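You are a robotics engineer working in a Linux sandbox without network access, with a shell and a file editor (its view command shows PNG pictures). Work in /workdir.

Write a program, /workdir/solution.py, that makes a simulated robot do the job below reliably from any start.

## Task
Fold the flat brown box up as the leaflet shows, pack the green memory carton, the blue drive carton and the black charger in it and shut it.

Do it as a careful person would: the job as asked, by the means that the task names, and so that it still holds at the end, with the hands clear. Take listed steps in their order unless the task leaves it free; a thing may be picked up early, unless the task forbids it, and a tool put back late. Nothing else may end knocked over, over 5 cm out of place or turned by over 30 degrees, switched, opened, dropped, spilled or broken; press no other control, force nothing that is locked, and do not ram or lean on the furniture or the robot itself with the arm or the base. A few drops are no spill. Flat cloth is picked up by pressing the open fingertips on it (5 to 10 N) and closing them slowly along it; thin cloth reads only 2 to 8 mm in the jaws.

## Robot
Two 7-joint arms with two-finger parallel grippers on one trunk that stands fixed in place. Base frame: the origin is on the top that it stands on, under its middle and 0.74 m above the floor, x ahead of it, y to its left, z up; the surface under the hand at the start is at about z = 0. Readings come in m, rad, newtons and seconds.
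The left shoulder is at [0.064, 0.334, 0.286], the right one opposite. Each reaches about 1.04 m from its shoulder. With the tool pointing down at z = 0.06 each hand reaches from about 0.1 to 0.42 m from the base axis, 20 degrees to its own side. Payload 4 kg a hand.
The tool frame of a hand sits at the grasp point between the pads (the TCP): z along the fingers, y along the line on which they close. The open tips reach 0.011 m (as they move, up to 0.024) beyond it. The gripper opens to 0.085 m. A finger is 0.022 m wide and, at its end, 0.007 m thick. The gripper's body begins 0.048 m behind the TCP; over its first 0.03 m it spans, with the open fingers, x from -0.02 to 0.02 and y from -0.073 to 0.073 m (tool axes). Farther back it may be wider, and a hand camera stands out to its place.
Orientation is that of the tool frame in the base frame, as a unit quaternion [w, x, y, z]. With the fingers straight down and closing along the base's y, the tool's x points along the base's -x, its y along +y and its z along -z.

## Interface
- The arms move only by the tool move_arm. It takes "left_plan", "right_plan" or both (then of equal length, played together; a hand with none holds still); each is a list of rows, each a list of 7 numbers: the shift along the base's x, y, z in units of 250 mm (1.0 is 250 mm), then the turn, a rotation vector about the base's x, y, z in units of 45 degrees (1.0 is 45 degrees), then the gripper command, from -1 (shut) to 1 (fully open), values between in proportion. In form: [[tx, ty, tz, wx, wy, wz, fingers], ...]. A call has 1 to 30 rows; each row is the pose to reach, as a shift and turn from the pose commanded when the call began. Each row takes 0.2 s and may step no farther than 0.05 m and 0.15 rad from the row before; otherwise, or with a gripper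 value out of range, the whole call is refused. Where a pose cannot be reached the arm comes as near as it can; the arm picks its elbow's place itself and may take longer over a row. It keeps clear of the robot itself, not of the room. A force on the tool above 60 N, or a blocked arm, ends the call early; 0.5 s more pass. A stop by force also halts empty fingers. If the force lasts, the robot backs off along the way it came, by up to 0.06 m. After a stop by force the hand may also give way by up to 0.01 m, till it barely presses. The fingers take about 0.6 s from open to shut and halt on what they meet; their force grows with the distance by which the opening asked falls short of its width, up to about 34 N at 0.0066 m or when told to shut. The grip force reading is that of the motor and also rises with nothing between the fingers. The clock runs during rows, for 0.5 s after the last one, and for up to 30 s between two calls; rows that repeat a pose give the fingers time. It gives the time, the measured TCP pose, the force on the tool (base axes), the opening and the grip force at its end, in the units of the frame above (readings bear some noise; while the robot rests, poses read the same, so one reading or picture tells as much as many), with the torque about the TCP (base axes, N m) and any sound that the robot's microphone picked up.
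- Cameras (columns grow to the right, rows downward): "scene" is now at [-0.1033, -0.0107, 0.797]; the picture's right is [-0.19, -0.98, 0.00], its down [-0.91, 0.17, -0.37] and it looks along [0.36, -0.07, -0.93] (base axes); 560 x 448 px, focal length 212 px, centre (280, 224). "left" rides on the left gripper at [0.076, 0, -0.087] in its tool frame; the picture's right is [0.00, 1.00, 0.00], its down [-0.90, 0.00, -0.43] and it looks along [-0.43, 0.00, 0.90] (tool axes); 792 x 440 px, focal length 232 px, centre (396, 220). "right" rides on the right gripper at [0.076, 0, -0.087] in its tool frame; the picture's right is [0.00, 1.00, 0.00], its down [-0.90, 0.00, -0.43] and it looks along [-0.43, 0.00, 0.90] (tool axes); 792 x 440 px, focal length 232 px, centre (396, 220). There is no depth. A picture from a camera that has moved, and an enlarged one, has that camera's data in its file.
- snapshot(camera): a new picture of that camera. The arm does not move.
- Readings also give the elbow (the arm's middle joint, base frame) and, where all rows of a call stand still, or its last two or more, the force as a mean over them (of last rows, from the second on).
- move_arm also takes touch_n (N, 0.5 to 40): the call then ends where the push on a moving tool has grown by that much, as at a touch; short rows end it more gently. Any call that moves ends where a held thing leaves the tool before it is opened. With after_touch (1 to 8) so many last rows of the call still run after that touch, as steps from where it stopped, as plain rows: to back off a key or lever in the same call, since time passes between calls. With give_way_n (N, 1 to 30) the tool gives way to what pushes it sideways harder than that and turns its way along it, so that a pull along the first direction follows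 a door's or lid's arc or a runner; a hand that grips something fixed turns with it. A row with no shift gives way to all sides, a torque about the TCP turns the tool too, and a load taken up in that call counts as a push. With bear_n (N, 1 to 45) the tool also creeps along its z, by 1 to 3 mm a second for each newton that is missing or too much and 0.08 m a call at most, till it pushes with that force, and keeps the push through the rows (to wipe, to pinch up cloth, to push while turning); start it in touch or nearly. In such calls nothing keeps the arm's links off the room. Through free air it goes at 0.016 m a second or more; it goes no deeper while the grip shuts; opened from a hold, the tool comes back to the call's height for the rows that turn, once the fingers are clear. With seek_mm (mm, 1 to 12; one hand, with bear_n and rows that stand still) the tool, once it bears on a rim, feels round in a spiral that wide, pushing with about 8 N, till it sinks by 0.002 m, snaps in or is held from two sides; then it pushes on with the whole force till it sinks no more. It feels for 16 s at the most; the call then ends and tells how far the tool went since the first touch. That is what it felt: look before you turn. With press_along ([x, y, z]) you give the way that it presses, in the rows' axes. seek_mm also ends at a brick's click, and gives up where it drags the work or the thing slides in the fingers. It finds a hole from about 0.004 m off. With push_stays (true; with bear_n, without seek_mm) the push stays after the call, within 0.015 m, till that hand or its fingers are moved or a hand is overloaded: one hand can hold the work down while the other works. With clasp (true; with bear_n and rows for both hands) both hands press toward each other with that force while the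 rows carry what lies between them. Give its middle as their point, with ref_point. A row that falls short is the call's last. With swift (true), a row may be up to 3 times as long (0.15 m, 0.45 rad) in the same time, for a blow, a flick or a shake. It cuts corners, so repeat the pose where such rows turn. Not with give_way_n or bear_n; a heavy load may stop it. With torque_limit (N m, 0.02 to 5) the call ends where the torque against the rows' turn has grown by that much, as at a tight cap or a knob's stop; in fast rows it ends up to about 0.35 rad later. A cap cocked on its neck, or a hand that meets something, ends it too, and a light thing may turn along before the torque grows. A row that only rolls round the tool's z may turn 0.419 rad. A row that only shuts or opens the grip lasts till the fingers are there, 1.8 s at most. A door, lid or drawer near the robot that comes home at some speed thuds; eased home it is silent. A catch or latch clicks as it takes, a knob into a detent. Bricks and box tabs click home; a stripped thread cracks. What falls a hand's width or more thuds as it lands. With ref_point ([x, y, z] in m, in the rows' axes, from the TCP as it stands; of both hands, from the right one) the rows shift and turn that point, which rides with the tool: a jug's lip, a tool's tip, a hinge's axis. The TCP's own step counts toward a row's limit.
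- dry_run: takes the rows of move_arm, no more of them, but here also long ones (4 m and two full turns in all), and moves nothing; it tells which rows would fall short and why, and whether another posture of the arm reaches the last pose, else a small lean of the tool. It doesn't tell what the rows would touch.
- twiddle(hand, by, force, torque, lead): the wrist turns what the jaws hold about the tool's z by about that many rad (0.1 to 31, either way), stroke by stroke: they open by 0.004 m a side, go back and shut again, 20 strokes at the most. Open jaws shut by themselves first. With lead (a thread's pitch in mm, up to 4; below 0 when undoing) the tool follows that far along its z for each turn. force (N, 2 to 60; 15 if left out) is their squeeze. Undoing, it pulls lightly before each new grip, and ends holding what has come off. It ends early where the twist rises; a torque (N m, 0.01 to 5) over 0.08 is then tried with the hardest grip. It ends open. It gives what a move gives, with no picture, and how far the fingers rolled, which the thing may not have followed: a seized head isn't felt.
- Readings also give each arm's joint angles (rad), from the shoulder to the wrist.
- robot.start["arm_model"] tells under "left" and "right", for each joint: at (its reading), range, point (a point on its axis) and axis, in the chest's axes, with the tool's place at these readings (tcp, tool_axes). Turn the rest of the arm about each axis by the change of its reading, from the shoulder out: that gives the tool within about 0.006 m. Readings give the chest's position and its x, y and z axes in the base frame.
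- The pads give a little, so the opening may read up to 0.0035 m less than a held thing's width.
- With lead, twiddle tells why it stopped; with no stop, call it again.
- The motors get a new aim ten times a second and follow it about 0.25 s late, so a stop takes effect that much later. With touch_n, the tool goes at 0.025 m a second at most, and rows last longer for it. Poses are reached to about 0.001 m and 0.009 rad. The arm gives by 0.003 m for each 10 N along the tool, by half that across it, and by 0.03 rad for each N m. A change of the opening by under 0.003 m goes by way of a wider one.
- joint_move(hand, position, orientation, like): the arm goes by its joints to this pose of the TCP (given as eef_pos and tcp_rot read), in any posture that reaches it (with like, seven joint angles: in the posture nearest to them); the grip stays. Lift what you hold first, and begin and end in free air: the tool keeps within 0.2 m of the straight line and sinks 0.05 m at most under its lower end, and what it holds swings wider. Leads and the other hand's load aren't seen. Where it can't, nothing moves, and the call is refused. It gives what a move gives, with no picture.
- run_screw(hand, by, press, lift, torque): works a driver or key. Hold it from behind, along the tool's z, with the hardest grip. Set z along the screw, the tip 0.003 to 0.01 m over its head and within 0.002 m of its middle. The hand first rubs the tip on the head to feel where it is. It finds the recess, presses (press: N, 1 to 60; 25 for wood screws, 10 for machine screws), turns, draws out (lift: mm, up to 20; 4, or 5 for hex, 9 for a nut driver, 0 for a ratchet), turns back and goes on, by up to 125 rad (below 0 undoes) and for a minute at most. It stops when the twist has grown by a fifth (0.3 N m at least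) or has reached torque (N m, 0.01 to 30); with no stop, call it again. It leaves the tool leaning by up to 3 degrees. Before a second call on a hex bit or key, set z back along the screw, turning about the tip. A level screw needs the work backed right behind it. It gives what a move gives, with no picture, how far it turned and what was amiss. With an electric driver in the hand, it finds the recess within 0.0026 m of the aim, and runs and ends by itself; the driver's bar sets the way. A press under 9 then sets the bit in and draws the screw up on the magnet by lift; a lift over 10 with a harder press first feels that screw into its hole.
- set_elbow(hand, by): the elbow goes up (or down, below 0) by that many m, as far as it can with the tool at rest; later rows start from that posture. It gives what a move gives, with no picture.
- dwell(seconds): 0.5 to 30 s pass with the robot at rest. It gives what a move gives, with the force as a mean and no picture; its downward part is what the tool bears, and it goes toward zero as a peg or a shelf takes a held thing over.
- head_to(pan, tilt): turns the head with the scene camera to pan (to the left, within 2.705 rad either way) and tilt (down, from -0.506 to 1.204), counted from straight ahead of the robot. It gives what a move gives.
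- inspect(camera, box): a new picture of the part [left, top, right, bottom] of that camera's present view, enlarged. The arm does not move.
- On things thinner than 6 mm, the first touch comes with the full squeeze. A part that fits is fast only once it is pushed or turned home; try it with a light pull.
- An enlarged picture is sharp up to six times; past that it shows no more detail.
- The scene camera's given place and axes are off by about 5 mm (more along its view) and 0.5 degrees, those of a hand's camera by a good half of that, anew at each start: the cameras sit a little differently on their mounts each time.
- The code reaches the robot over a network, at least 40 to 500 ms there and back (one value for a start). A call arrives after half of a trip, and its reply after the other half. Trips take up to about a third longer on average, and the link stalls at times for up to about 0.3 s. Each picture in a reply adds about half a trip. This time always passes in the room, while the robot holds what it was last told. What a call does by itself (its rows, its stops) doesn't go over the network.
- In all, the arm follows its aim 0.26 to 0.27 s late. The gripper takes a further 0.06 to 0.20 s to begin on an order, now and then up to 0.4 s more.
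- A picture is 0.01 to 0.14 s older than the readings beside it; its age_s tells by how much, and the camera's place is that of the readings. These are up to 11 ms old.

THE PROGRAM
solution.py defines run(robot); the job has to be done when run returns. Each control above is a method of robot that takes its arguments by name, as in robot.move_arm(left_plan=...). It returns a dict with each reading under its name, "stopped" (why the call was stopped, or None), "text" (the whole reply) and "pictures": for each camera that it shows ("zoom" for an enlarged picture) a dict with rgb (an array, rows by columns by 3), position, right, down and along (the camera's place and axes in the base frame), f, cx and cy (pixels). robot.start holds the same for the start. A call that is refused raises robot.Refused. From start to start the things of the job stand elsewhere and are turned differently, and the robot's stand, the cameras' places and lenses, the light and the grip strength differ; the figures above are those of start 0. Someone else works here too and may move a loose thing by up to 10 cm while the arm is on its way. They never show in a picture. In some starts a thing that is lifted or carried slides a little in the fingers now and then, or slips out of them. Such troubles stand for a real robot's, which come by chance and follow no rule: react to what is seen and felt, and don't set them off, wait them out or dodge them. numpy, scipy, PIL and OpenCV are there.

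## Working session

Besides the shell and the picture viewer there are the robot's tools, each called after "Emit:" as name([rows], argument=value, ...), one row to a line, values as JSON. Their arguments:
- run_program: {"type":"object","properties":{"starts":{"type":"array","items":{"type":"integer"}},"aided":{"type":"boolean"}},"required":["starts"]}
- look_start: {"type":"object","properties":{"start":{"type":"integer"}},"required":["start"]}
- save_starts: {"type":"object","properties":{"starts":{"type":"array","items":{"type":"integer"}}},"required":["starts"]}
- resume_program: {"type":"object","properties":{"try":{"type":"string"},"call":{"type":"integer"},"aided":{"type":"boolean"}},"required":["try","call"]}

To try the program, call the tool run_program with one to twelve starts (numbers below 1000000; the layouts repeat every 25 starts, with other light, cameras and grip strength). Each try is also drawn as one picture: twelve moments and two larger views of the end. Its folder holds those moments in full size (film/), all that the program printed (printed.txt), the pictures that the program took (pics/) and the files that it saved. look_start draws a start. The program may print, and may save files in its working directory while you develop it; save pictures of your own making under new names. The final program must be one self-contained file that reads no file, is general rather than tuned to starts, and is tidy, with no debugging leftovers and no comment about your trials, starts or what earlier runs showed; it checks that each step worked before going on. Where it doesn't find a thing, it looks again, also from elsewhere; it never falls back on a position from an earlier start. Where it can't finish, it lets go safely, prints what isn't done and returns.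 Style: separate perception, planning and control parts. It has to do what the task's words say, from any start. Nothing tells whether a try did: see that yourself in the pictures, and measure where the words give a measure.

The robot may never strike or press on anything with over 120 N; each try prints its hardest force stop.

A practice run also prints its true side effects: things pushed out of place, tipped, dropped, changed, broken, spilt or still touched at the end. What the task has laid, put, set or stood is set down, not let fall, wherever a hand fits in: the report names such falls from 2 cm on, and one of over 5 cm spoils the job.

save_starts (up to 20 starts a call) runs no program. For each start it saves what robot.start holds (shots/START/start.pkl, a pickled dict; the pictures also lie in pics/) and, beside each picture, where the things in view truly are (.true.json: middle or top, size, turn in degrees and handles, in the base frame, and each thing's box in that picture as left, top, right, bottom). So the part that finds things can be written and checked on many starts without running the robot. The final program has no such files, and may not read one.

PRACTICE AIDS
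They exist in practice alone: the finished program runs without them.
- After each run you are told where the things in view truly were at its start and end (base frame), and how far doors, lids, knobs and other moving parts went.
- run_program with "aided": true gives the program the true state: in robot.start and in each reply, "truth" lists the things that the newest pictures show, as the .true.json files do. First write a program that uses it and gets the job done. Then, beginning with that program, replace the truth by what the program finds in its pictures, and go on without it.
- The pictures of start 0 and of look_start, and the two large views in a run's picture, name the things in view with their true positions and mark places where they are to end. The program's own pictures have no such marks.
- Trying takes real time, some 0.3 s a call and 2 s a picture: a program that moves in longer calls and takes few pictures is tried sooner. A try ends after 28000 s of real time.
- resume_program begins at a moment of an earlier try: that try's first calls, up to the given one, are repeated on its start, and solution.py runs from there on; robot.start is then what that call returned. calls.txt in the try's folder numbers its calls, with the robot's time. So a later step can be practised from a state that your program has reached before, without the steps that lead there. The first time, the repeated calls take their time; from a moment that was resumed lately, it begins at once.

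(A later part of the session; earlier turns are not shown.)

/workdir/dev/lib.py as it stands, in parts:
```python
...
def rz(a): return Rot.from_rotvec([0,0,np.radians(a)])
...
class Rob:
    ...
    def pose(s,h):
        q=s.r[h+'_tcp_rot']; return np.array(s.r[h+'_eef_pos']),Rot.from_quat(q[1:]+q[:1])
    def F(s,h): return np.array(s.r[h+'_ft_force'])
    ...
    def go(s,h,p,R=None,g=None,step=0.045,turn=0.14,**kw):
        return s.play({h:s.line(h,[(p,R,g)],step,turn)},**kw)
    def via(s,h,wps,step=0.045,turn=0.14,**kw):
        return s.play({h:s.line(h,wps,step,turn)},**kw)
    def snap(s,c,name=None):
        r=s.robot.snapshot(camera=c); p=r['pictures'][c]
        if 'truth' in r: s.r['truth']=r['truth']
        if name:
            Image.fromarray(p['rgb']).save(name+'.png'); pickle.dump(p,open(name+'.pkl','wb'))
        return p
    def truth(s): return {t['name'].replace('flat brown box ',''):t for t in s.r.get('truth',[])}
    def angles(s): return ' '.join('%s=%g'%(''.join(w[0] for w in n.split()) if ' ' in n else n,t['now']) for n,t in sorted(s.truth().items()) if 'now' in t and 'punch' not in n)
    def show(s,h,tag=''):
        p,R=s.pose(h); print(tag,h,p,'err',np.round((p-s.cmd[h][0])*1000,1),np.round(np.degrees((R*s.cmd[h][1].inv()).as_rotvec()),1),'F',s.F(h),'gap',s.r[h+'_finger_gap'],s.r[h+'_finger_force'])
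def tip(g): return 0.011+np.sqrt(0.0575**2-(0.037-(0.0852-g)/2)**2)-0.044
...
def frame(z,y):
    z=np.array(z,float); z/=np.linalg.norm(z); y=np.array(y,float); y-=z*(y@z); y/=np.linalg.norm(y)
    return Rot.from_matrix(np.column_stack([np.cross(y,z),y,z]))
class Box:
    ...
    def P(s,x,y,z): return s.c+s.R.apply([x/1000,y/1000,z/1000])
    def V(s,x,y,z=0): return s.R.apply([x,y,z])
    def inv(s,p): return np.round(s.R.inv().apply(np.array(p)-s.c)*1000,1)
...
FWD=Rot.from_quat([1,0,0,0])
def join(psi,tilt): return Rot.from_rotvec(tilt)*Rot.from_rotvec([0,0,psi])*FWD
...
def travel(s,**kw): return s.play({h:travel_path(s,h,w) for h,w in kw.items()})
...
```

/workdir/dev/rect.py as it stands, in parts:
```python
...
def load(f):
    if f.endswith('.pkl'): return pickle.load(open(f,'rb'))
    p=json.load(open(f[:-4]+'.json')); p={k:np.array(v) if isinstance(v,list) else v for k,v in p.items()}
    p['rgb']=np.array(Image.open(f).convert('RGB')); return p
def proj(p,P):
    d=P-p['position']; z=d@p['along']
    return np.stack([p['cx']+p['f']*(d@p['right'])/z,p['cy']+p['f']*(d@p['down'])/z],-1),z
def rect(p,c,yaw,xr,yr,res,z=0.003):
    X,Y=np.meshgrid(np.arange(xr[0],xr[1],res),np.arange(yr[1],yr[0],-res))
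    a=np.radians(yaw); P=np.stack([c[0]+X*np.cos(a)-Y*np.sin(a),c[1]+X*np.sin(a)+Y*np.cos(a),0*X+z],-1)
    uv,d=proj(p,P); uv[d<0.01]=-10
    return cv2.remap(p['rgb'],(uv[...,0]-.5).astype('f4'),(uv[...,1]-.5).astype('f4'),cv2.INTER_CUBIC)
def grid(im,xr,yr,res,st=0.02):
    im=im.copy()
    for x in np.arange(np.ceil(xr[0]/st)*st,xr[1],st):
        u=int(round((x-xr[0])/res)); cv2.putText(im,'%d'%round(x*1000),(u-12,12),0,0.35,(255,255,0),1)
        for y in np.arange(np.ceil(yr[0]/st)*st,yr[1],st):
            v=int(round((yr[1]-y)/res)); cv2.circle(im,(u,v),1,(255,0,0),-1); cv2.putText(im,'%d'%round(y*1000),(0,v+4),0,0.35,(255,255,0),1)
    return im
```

```bash
cd /workdir
cat > solution.py <<'E'
import sys; sys.path.insert(0,'/workdir/dev')
from lib import *
def run(robot):
    b=Rob(robot); h='right'; b.snap(h); B=Box(b.truth())
    out=B.V(-1,0)
    R=Rot.from_rotvec(Z*-np.pi/2)*frame(-Z,out); off=np.array([-0.011,0,tip(0)])
    def Pp(x,z): return B.P(x,0,z)-R.apply(off)
    def rep(t): p,Rm=b.pose(h); print(t,B.inv(p+Rm.apply(off))[[0,2]],B.R.inv().apply(b.F(h)).round(1)[[0,2]],b.truth()['left side']['now'],end='; ')
    rep('s'); b.r=robot.dwell(seconds=10); rep('wait')
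    b.via(h,[(Pp(-155,45),),(Pp(-155,1),)]);rep('low')
    def arc(ph,r): return Pp(-101.5-r*np.cos(np.radians(ph))-1.5*np.sin(np.radians(ph)),1.5+r*np.sin(np.radians(ph))-1.5*np.cos(np.radians(ph)))
    b.go(h,Pp(-141,1),step=0.01); rep('in')
    b.via(h,[(arc(k,34),) for k in (20,30,40,50,60)]); rep(60)
    b.go(h,arc(25,34)); rep('rel')
    for a in (80,100,120,135,150):
        print()
        b.via(h,[(arc(k,34),) for k in np.arange(a-50,a+1,10)]); rep(a)
        b.via(h,[(arc(k,34),) for k in (a-10,)]); rep('-10')
        b.via(h,[(arc(k,34),) for k in (a-20,)]); rep('-20')
        b.via(h,[(arc(k,34),) for k in np.arange(a-30,a-61,-10)]); rep('rel')
    b.r=robot.dwell(seconds=30); rep('wait')
    b.snap(h,'a')
E
```

```text
(no output)
```

Emit:
resume_program(try="runs/015_start7", call=37, aided=true)

```text
start 7: the program ran to its end; ended at 112 s after 28 calls; force stops 0; side effects: spares box is still touched; spares box left side is still touched; picture: runs/016_start7/film.png
truly, at the start (base frame, m): flat brown box middle [0.209, 0.06, 0.002], turned 96.0 degrees; green memory carton middle [0.183, -0.207, 0.009], turned -156.0 degrees; flat brown box inside top [0.207, 0.06, 0.003], turned 96.0 degrees; blue drive carton middle [0.061, -0.209, 0.009], turned -80.0 degrees; black charger middle [0.19, 0.451, 0.012], turned -146.0 degrees; flat brown box left front ear middle [0.313, -0.053, 0.002], turned to -0.0 degrees (shut 90.0, open 0.0); flat brown box inner wall middle [0.349, 0.075, 0.002], turned to -0.0 degrees (shut 90.0, open 0.0); flat brown box wall top middle [0.324, 0.072, 0.002], turned to -0.0 degrees (shut 90.0, open 0.0); flat brown box left side middle [0.222, -0.063, 0.002], turned to 0.0 degrees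 (shut 90.0, open 0.0); flat brown box front wall middle [0.298, 0.07, 0.002], turned to -0.0 degrees (shut 90.0, open 0.0); flat brown box right front ear middle [0.287, 0.193, 0.002], turned to -0.0 degrees (shut 90.0, open 0.0)
truly, at the end (base frame, m): flat brown box middle [0.208, 0.062, 0.002], turned 95.0 degrees; green memory carton middle [0.183, -0.207, 0.009], turned -156.0 degrees; flat brown box inside top [0.206, 0.062, 0.003], turned 95.0 degrees; blue drive carton middle [0.061, -0.209, 0.009], turned -80.0 degrees; black charger middle [0.19, 0.451, 0.012], turned -146.0 degrees; flat brown box left side middle [0.217, -0.038, 0.024], turned to 91.3 degrees (shut 90.0, open 0.0); flat brown box right side middle [0.196, 0.186, 0.002], turned to 0.2 degrees (shut 90.0, open 0.0); flat brown box left back ear middle [0.129, -0.048, 0.024], turned to -2.3 degrees (shut 90.0, open 0.0); flat brown box left front ear middle [0.309, -0.031, 0.024], turned to -2.4 degrees (shut 90.0, open 0.0); flat brown box right back ear middle [0.108, 0.177, 0.002], turned to 0.1 degrees (shut 90.0, open 0.0); flat brown box right front ear middle [0.287, 0.194, 0.002], turned to 0.0 degrees (shut 90.0, open 0.0); flat brown box front wall middle [0.297, 0.071, 0.002], turned to 0.0 degrees (shut 90.0, open 0.0); flat brown box back wall middle [0.119, 0.054, 0.002], turned to 0.1 degrees (shut 90.0, open 0.0); flat brown box wall top middle [0.322, 0.073, 0.002], turned to -0.0 degrees (shut 90.0, open 0.0); flat brown box inner wall middle [0.348, 0.076, 0.002], turned to -0.0 degrees (shut 90.0, open 0.0); flat brown box right lid wing middle [0.022, 0.159, 0.002], turned to 0.0 degrees (shut 90.0, open 0.0)
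truly, parts that move: flat brown box left front ear turns from 90 (shut) to 0 (open) degrees: -0 at the start, -11.6 to -0 on the way, -2.4 at the end; flat brown box inner wall turns from 90 (shut) to 0 (open) degrees: -0 at the start, -0 to -0 on the way, -0 at the end; flat brown box wall top turns from 90 (shut) to 0 (open) degrees: -0 at the start, -0 to -0 on the way, -0 at the end; flat brown box left side turns from 90 (shut) to 0 (open) degrees: 0 at the start, 0 to 141.2 on the way, 91.3 at the end; flat brown box front wall turns from 90 (shut) to 0 (open) degrees: -0 at the start, -0 to -0 on the way, 0 at the end; flat brown box right front ear turns from 90 (shut) to 0 (open) degrees: -0 at the start, -0 to -0 on the way, 0 at the end; flat brown box right side turns from 90 (shut) to 0 (open) degrees: 0 at the start, 0 to 0.2 on the way, 0.2 at the end; flat brown box right back ear turns from 90 (shut) to 0 (open) degrees: 0 at the start, 0 to 0.1 on the way, 0.1 at the end
s [-145.3   47.3] [ 0.2 -1. ] 14.9; wait [-145.3   47. ] [-0.4  0.3] 14.9; low [-156.     1.8] [-0.6  1.1] 14.9; in [-145.4    0.9] [-7.2  1.4] 14.6; 60 [-121.9   30.8] [-4.6  3.5] 65.3; rel [-133.9   13.8] [-2.5 -0.1] 46.1; 
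80 [-109.   34.] [-2.5 -2.2] 82.4; -10 [-114.2   33. ] [-2.  -0.3] 75.5; -20 [-119.    30.3] [-2.1  0.9] 69.0; rel [-133.3   11.9] [-0.7  0.2] 47.2; 
100 [-98.1  35.2] [-3.6  0.8] 98.5; -10 [-102.9   35.6] [-2.2  0.1] 90.3; -20 [-109.1   35.4] [-0.4 -1. ] 82.7; rel [-128.4   22.3] [-0.1 -0.1] 55.5; 
120 [-88.   32.8] [-2.5  1.7] 116.0; -10 [-92.8  34.6] [-2.   0.7] 107.3; -20 [-98.8  35.5] [-1.8 -0.7] 97.5; rel [-120.1   31.1] [-0.6 -0.9] 68.0; 
135 [-80.1  28.2] [-3.8  2. ] 131.1; -10 [-84.5  31.1] [-1.8  0.7] 122.3; -20 [-89.6  33.7] [-1.3  1.4] 112.9; rel [-111.3   35.2] [-0.2  0.3] 79.8; 
150 [-75.   23.8] [-8.1 11.5] 141.2; -10 [-76.1  25.1] [-3.4  3.2] 139.1; -20 [-80.   29.3] [-1.3  1.2] 130.1; rel [-102.5   35.7] [0.1 0.8] 91.1; wait [-102.6   35.7] [-0.9  0.7] 91.3;
```

```bash
cd /workdir; cat > solution.py <<'E'
import sys; sys.path.insert(0,'/workdir/dev')
from lib import *
def run(robot):
    b=Rob(robot); h='right'; b.snap(h); B=Box(b.truth())
    out=B.V(-1,0)
    R=Rot.from_rotvec(Z*-np.pi/2)*frame(-Z,out); off=np.array([-0.011,0,tip(0)])
    def Pp(x,z): return B.P(x,0,z)-R.apply(off)
    def rep(t): p,Rm=b.pose(h); print(t,B.inv(p+Rm.apply(off))[[0,2]],B.R.inv().apply(b.F(h)).round(1)[[0,2]],b.truth()['left side']['now'],end='; ')
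    def arc(ph,r): return Pp(-101.5-r*np.cos(np.radians(ph))-1.5*np.sin(np.radians(ph)),1.5+r*np.sin(np.radians(ph))-1.5*np.cos(np.radians(ph)))
    b.via(h,[(Pp(-155,45),),(Pp(-155,1),)]);rep('low')
    b.go(h,Pp(-141,1),step=0.01); rep('in')
    b.via(h,[(arc(k,34),) for k in (20,30,40,50,60)]); rep(60)
    def rel(a): b.via(h,[(arc(k,34),) for k in np.arange(a-20,35,-20)]+[(Pp(-140,25),)]); rep('rel')
    for a,t in ((130,0),(130,0),(130,10),(145,0),(145,10),(160,0),(175,0)):
        print()
        b.via(h,[(arc(k,34),) for k in np.linspace(60,a,8)]); rep(a)
        if t: b.r=robot.dwell(seconds=t); rep('held')
        if a==175: b.snap(h,'b'); b.snap('left','c')
        rel(a)
    b.r=robot.dwell(seconds=20); rep('wait'); print(b.angles())
E
```

```text
(no output)
```

Emit:
resume_program(try="runs/015_start7", call=37, aided=true)

```text
start 7: the program ran to its end; ended at 92 s after 19 calls; force stops 0; side effects: spares box is still touched; spares box left side is still touched; picture: runs/017_start7/film.png
truly, at the start (base frame, m): flat brown box middle [0.209, 0.06, 0.002], turned 96.0 degrees; green memory carton middle [0.183, -0.207, 0.009], turned -156.0 degrees; flat brown box inside top [0.207, 0.06, 0.003], turned 96.0 degrees; blue drive carton middle [0.061, -0.209, 0.009], turned -80.0 degrees; black charger middle [0.19, 0.451, 0.012], turned -146.0 degrees; flat brown box left front ear middle [0.313, -0.053, 0.002], turned to -0.0 degrees (shut 90.0, open 0.0); flat brown box inner wall middle [0.349, 0.075, 0.002], turned to -0.0 degrees (shut 90.0, open 0.0); flat brown box wall top middle [0.324, 0.072, 0.002], turned to -0.0 degrees (shut 90.0, open 0.0); flat brown box left side middle [0.222, -0.063, 0.002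], turned to 0.0 degrees (shut 90.0, open 0.0); flat brown box front wall middle [0.298, 0.07, 0.002], turned to -0.0 degrees (shut 90.0, open 0.0); flat brown box right front ear middle [0.287, 0.193, 0.002], turned to -0.0 degrees (shut 90.0, open 0.0)
truly, at the end (base frame, m): flat brown box middle [0.208, 0.063, 0.001], turned 95.0 degrees; green memory carton middle [0.183, -0.207, 0.009], turned -156.0 degrees; flat brown box inside top [0.206, 0.062, 0.003], turned 95.0 degrees; blue drive carton middle [0.061, -0.209, 0.009], turned -80.0 degrees; black charger middle [0.19, 0.451, 0.012], turned -146.0 degrees; flat brown box left side middle [0.215, -0.019, 0.012], turned to 151.6 degrees (shut 90.0, open 0.0); flat brown box right side middle [0.196, 0.186, 0.002], turned to 0.2 degrees (shut 90.0, open 0.0); flat brown box left front ear middle [0.301, -0.02, 0.029], turned to -40.8 degrees (shut 90.0, open 0.0); flat brown box left back ear middle [0.134, -0.035, 0.027], turned to -40.8 degrees (shut 90.0, open 0.0); flat brown box right back ear middle [0.108, 0.177, 0.002], turned to 0.1 degrees (shut 90.0, open 0.0); flat brown box right front ear middle [0.287, 0.195, 0.002], turned to 0.0 degrees (shut 90.0, open 0.0); flat brown box front wall middle [0.297, 0.071, 0.002], turned to 0.0 degrees (shut 90.0, open 0.0); flat brown box back wall middle [0.119, 0.054, 0.002], turned to 0.2 degrees (shut 90.0, open 0.0); flat brown box wall top middle [0.322, 0.073, 0.002], turned to -0.0 degrees (shut 90.0, open 0.0); flat brown box inner wall middle [0.348, 0.076, 0.002], turned to -0.0 degrees (shut 90.0, open 0.0); flat brown box right lid wing middle [0.022, 0.159, 0.002], turned to 0.0 degrees (shut 90.0, open 0.0)
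truly, parts that move: flat brown box left front ear turns from 90 (shut) to 0 (open) degrees: -0 at the start, -40.8 to -0 on the way, -40.8 at the end; flat brown box inner wall turns from 90 (shut) to 0 (open) degrees: -0 at the start, -0 to -0 on the way, -0 at the end; flat brown box wall top turns from 90 (shut) to 0 (open) degrees: -0 at the start, -0 to -0 on the way, -0 at the end; flat brown box left side turns from 90 (shut) to 0 (open) degrees: 0 at the start, 0 to 151.6 on the way, 151.6 at the end; flat brown box front wall turns from 90 (shut) to 0 (open) degrees: -0 at the start, -0 to -0 on the way, 0 at the end; flat brown box right front ear turns from 90 (shut) to 0 (open) degrees: -0 at the start, -0 to -0 on the way, 0 at the end; flat brown box right side turns from 90 (shut) to 0 (open) degrees: 0.1 at the start, 0.1 to 0.2 on the way, 0.2 at the end; flat brown box right back ear turns from 90 (shut) to 0 (open) degrees: 0.1 at the start, 0.1 to 0.1 on the way, 0.1 at the end
low [-155.9    1.6] [-0.4  0.4] 14.9; in [-145.5    1.3] [-7.5  2.6] 14.6; 60 [-122.    30.2] [-5.   2.6] 64.5; 
130 [-81.9  29.7] [-1.6  3.9] 126.9; rel [-140.    24.7] [-0.2  0. ] 62.9; 
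130 [-81.3  29. ] [-2.6  1.9] 128.5; rel [-140.2   23.8] [-0.4 -0.5] 66.0; 
130 [-80.6  28.4] [-2.7  1.5] 130.2; held [-80.6  28.5] [-2.3  1.9] 130.2; rel [-140.4   25.5] [-0.3  0.2] 77.0; 
145 [-76.7  25. ] [-6.5  6.9] 138.4; rel [-139.8   27.1] [ 0.3 -0.6] 78.6; 
145 [-76.1  24.7] [-6.   8.3] 139.2; held [-75.2  23.6] [-4.2  7.1] 141.5; rel [-141.4   26. ] [-0.1 -0.5] 84.3; 
160 [-75.   21.4] [-12.4  20.2] 144.3; rel [-139.4   25. ] [-1.2  0.6] 84.9; 
SHORT right [ 0.2171 -0.019   0.0432] err [ 0.9 -3.7 13. ] [-0.   0.2 -0.2] F [  0.3 -14.1  29.6] gap 0.0 17.8
[ 1.34  0.58  0.33  2.18 -0.43  0.44 -2.14]  , tilt: [0.155, 1.201]
```

```bash
cd /workdir
cat > solution.py <<'E'
import sys; sys.path.insert(0,'/workdir/dev')
from lib import *
def run(robot):
    b=Rob(robot)
    b.travel(left=[([0.40,0.2,0.25],FWD)],right=[([0.4,-0.15,0.2],FWD,-1)])
    b.travel(left=[([0.40,0.10,0.22],join(0,np.array([-1.2,0,0]))),([0.40,0.10,0.22],frame([0,-1,-0.1],[-1,0,0]))]); b.show('left'); print(b.q('left'))
    b.travel(right=[([0.4,-0.10,0.10],FWD)])
    b.snap('left','a'); print(b.pose('right'))
    b.travel(right=[([0.4,-0.10,0.10],rz(-90)*FWD)]); b.snap('left','b')
    b.travel(right=[([0.4,-0.25,0.2],FWD)])
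    b.travel(left=[([0.25,0.10,0.15],frame([-0.6,-0.7,-0.3],[-1,1,0]))]); b.snap('left','c')
    b.travel(left=[([0.25,0.0,0.2],frame([-0.7,-0.0,-0.7],[0,1,0]))]); b.snap('left','d')
E
```

```text
(no output)
```

Emit:
run_program(starts=[7])

```text
start 7: the program ran to its end; ended at 26 s after 11 calls; force stops 0; side effects: none; picture: runs/018_start7/film.png
truly, at the start (base frame, m): flat brown box middle [0.209, 0.06, 0.002], turned 96.0 degrees; green memory carton middle [0.183, -0.207, 0.009], turned -156.0 degrees; flat brown box inside top [0.207, 0.06, 0.003], turned 96.0 degrees; blue drive carton middle [0.061, -0.209, 0.009], turned -80.0 degrees; black charger middle [0.19, 0.451, 0.012], turned -146.0 degrees; flat brown box left front ear middle [0.313, -0.053, 0.002], turned to -0.0 degrees (shut 90.0, open 0.0); flat brown box inner wall middle [0.349, 0.075, 0.002], turned to -0.0 degrees (shut 90.0, open 0.0); flat brown box wall top middle [0.324, 0.072, 0.002], turned to -0.0 degrees (shut 90.0, open 0.0); flat brown box left side middle [0.222, -0.063, 0.002], turned to 0.0 degrees (shut 90.0, open 0.0); flat brown box front wall middle [0.298, 0.07, 0.002], turned to -0.0 degrees (shut 90.0, open 0.0); flat brown box right front ear middle [0.287, 0.193, 0.002], turned to -0.0 degrees (shut 90.0, open 0.0)
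truly, at the end (base frame, m): flat brown box middle [0.209, 0.06, 0.002], turned 96.0 degrees; green memory carton middle [0.183, -0.207, 0.009], turned -156.0 degrees; flat brown box inside top [0.207, 0.06, 0.003], turned 96.0 degrees; blue drive carton middle [0.061, -0.209, 0.009], turned -80.0 degrees; black charger middle [0.19, 0.451, 0.012], turned -146.0 degrees; flat brown box left side middle [0.222, -0.063, 0.002], turned to 0.0 degrees (shut 90.0, open 0.0); flat brown box left front ear middle [0.313, -0.053, 0.002], turned to -0.0 degrees (shut 90.0, open 0.0); flat brown box front wall middle [0.298, 0.07, 0.002], turned to -0.0 degrees (shut 90.0, open 0.0); flat brown box wall top middle [0.324, 0.072, 0.002], turned to -0.0 degrees (shut 90.0, open 0.0); flat brown box inner wall middle [0.349, 0.075, 0.002], turned to -0.0 degrees (shut 90.0, open 0.0); flat brown box left back ear middle [0.134, -0.072, 0.002], turned to 0.0 degrees (shut 90.0, open 0.0); flat brown box back wall middle [0.12, 0.051, 0.002], turned to -0.0 degrees (shut 90.0, open 0.0); flat brown box right side middle [0.196, 0.184, 0.002], turned to 0.0 degrees (shut 90.0, open 0.0); flat brown box right front ear middle [0.287, 0.193, 0.002], turned to -0.0 degrees (shut 90.0, open 0.0); flat brown box left lid wing middle [0.046, -0.071, 0.002], turned to 0.0 degrees (shut 90.0, open 0.0); flat brown box lid middle [0.037, 0.042, 0.002], turned to -0.0 degrees (shut 90.0, open 0.0)
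truly, parts that move: flat brown box left front ear turns from 90 (shut) to 0 (open) degrees: -0 at the start, -0 to -0 on the way, -0 at the end; flat brown box inner wall turns from 90 (shut) to 0 (open) degrees: -0 at the start, -0 to -0 on the way, -0 at the end; flat brown box wall top turns from 90 (shut) to 0 (open) degrees: -0 at the start, -0 to -0 on the way, -0 at the end; flat brown box left side turns from 90 (shut) to 0 (open) degrees: 0 at the start, 0 to 0 on the way, 0 at the end; flat brown box front wall turns from 90 (shut) to 0 (open) degrees: -0 at the start, -0 to -0 on the way, -0 at the end; flat brown box right front ear turns from 90 (shut) to 0 (open) degrees: -0 at the start, -0 to -0 on the way, -0 at the end; flat brown box right side turns from 90 (shut) to 0 (open) degrees: 0 at the start, 0 to 0 on the way, 0 at the end; flat brown box left back ear turns from 90 (shut) to 0 (open) degrees: 0 at the start, 0 to 0 on the way, 0 at the end
 left [0.4005 0.0998 0.2211] err [ 0.5 -0.2  1.1] [ 0.1 -0.1 -0.1] F [-0.8  0.3  0.9] gap 0.0852 0.2
[-0.3   0.85 -0.1   2.18 -1.32  1.42  3.02]
(array([ 0.4015, -0.1002,  0.0996]), Rotation.from_matrix(array([[ 1.   ,  0.002, -0.002],
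                            [ 0.002, -1.   , -0.   ],
                            [-0.002, -0.   , -1.   ]])))
```

```bash
cd /workdir; cat > /tmp/a.py <<'E'
import sys; sys.path.insert(0,'dev')
from rect import *
def plane(p,o,ex,ey,xr,yr,res):
    X,Y=np.meshgrid(np.arange(xr[0],xr[1],res),np.arange(yr[1],yr[0],-res))
    P=np.array(o)+X[...,None]*np.array(ex)+Y[...,None]*np.array(ey)
    uv,d=proj(p,P); uv[d<0.01]=-10
    im=cv2.remap(p['rgb'],(uv[...,0]-.5).astype('f4'),(uv[...,1]-.5).astype('f4'),cv2.INTER_CUBIC)
    return grid((255*(im/255.)**0.6).astype('u1'),xr,yr,res)
d='runs/018_start7/'
yr=(-0.04,0.30)
a=plane(load(d+'a.pkl'),[0.4015,-0.1,0.1],[1,0,0],[0,0,1],(-0.09,0.14),yr,0.0005)
b=plane(load(d+'b.pkl'),[0.4015,-0.1,0.1],[1,0,0],[0,0,1],(-0.1,0.1),yr,0.0005)
c=plane(load(d+'c.pkl'),[0,0,0.04],[1,0,0],[0,0,1],(-0.16,0.14),yr,0.0005)
Image.fromarray(np.hstack([a,b,c])).save('/tmp/v.png')
E
python3 /tmp/a.py
```

```text
(no output)
```

View /tmp/v.png

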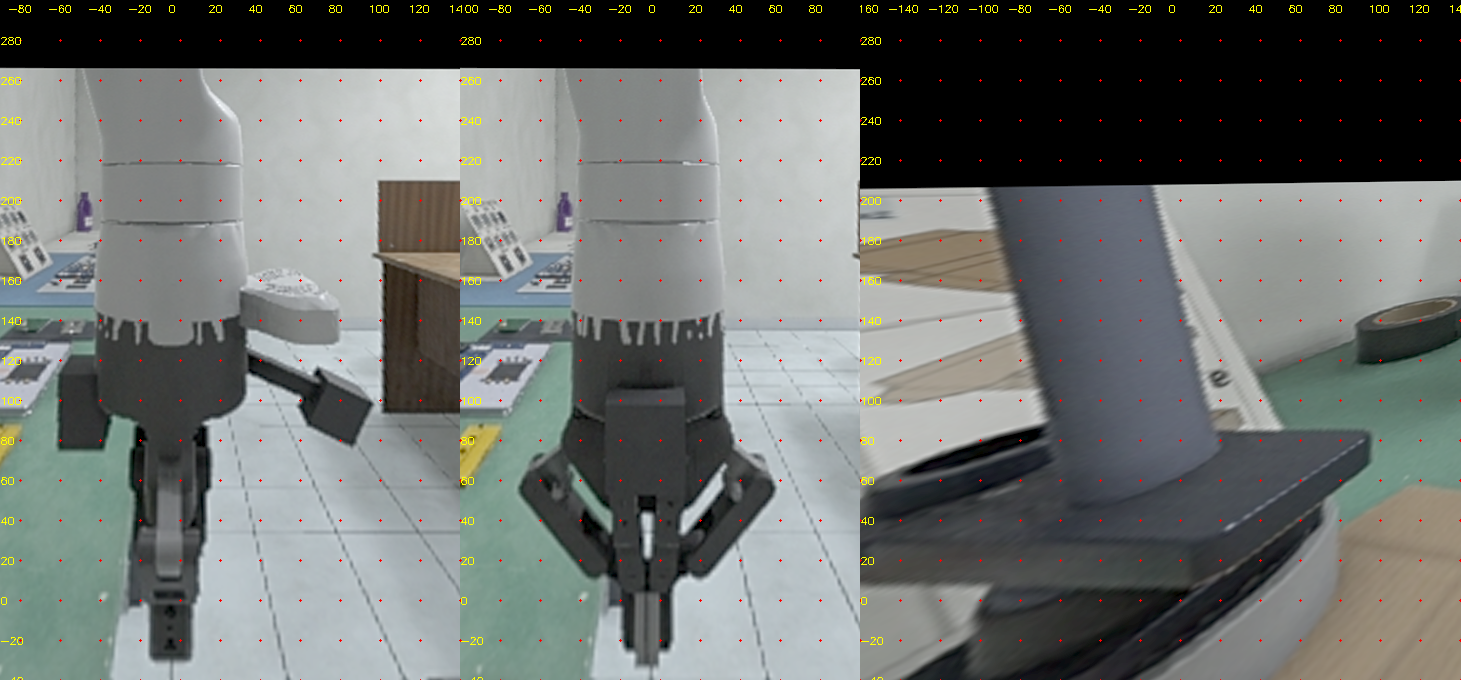

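```bash
cd /workdir; cat > /tmp/a.py <<'E'
import sys; sys.path.insert(0,'dev')
from rect import *
np.set_printoptions(precision=3,suppress=True)
def ray(p,u,v):
    d=p['along']+p['right']*(u-p['cx'])/p['f']+p['down']*(v-p['cy'])/p['f']; return p['position'],d/np.linalg.norm(d)
def tri(rs):
    A=sum(np.eye(3)-np.outer(d,d) for o,d in rs); b=sum((np.eye(3)-np.outer(d,d))@o for o,d in rs); x=np.linalg.solve(A,b)
    return x,[round(np.linalg.norm(np.cross(x-o,d)),4) for o,d in rs]
a,b,c,d=[load('runs/006_start19/%s.pkl'%k) for k in 'abcd']
print(tri([ray(a,337,84),ray(c,424,103),ray(b,1147-792,218),ray(d,1101-792,20)]))
print(tri([ray(a,384,84),ray(c,445,69),ray(b,1178-792,218),ray(d,1183-792,20)]))
print('pole foot',tri([ray(a,362,25),ray(c,385,52),ray(b,1163-792,190)]))
print('rear',tri([ray(c,332,12),ray(b,1172-792,175)]))
for u,v in ((367,117),(335,90),(402,90)):
    o,dd=ray(a,u,v); print(o-dd*o[2]/dd[2])
from PIL import Image
ims=[]
for s in range(25):
    p=pickle.load(open(f'shots/{s}/start.pkl','rb'))['pictures']['scene']
    im=rect(p,(0,0),-90,(-0.62,0.62),(-0.3,0.62),0.0036,0.0)
    for x in (0,0.2,0.4):
        for y in (-0.4,-0.2,0,0.2,0.4): cv2.circle(im,(int((0.62-y)/0.0036),int((0.62-x)/0.0036)),2,(255,0,0),-1)
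    cv2.putText(im,str(s),(5,20),0,0.7,(255,255,0),2); ims.append(im)
Image.fromarray(np.vstack([np.hstack(ims[i*5:i*5+5]) for i in range(5)])).save('/tmp/v.png')
E
python3 /tmp/a.py
```

```text
(array([ 0.075, -0.026,  0.102]), [np.float64(0.0021), np.float64(0.0026), np.float64(0.0012), np.float64(0.0027)])
(array([0.073, 0.029, 0.102]), [np.float64(0.003), np.float64(0.0011), np.float64(0.0046), np.float64(0.0076)])
pole foot (array([ 0.001, -0.003,  0.109]), [np.float64(0.0032), np.float64(0.0009), np.float64(0.003)])
rear (array([-0.087,  0.007,  0.097]), [np.float64(0.0052), np.float64(0.0052)])
[ 0.045 -0.007  0.   ]
[-0.002 -0.059  0.   ]
[-0.003  0.049 -0.   ]
```

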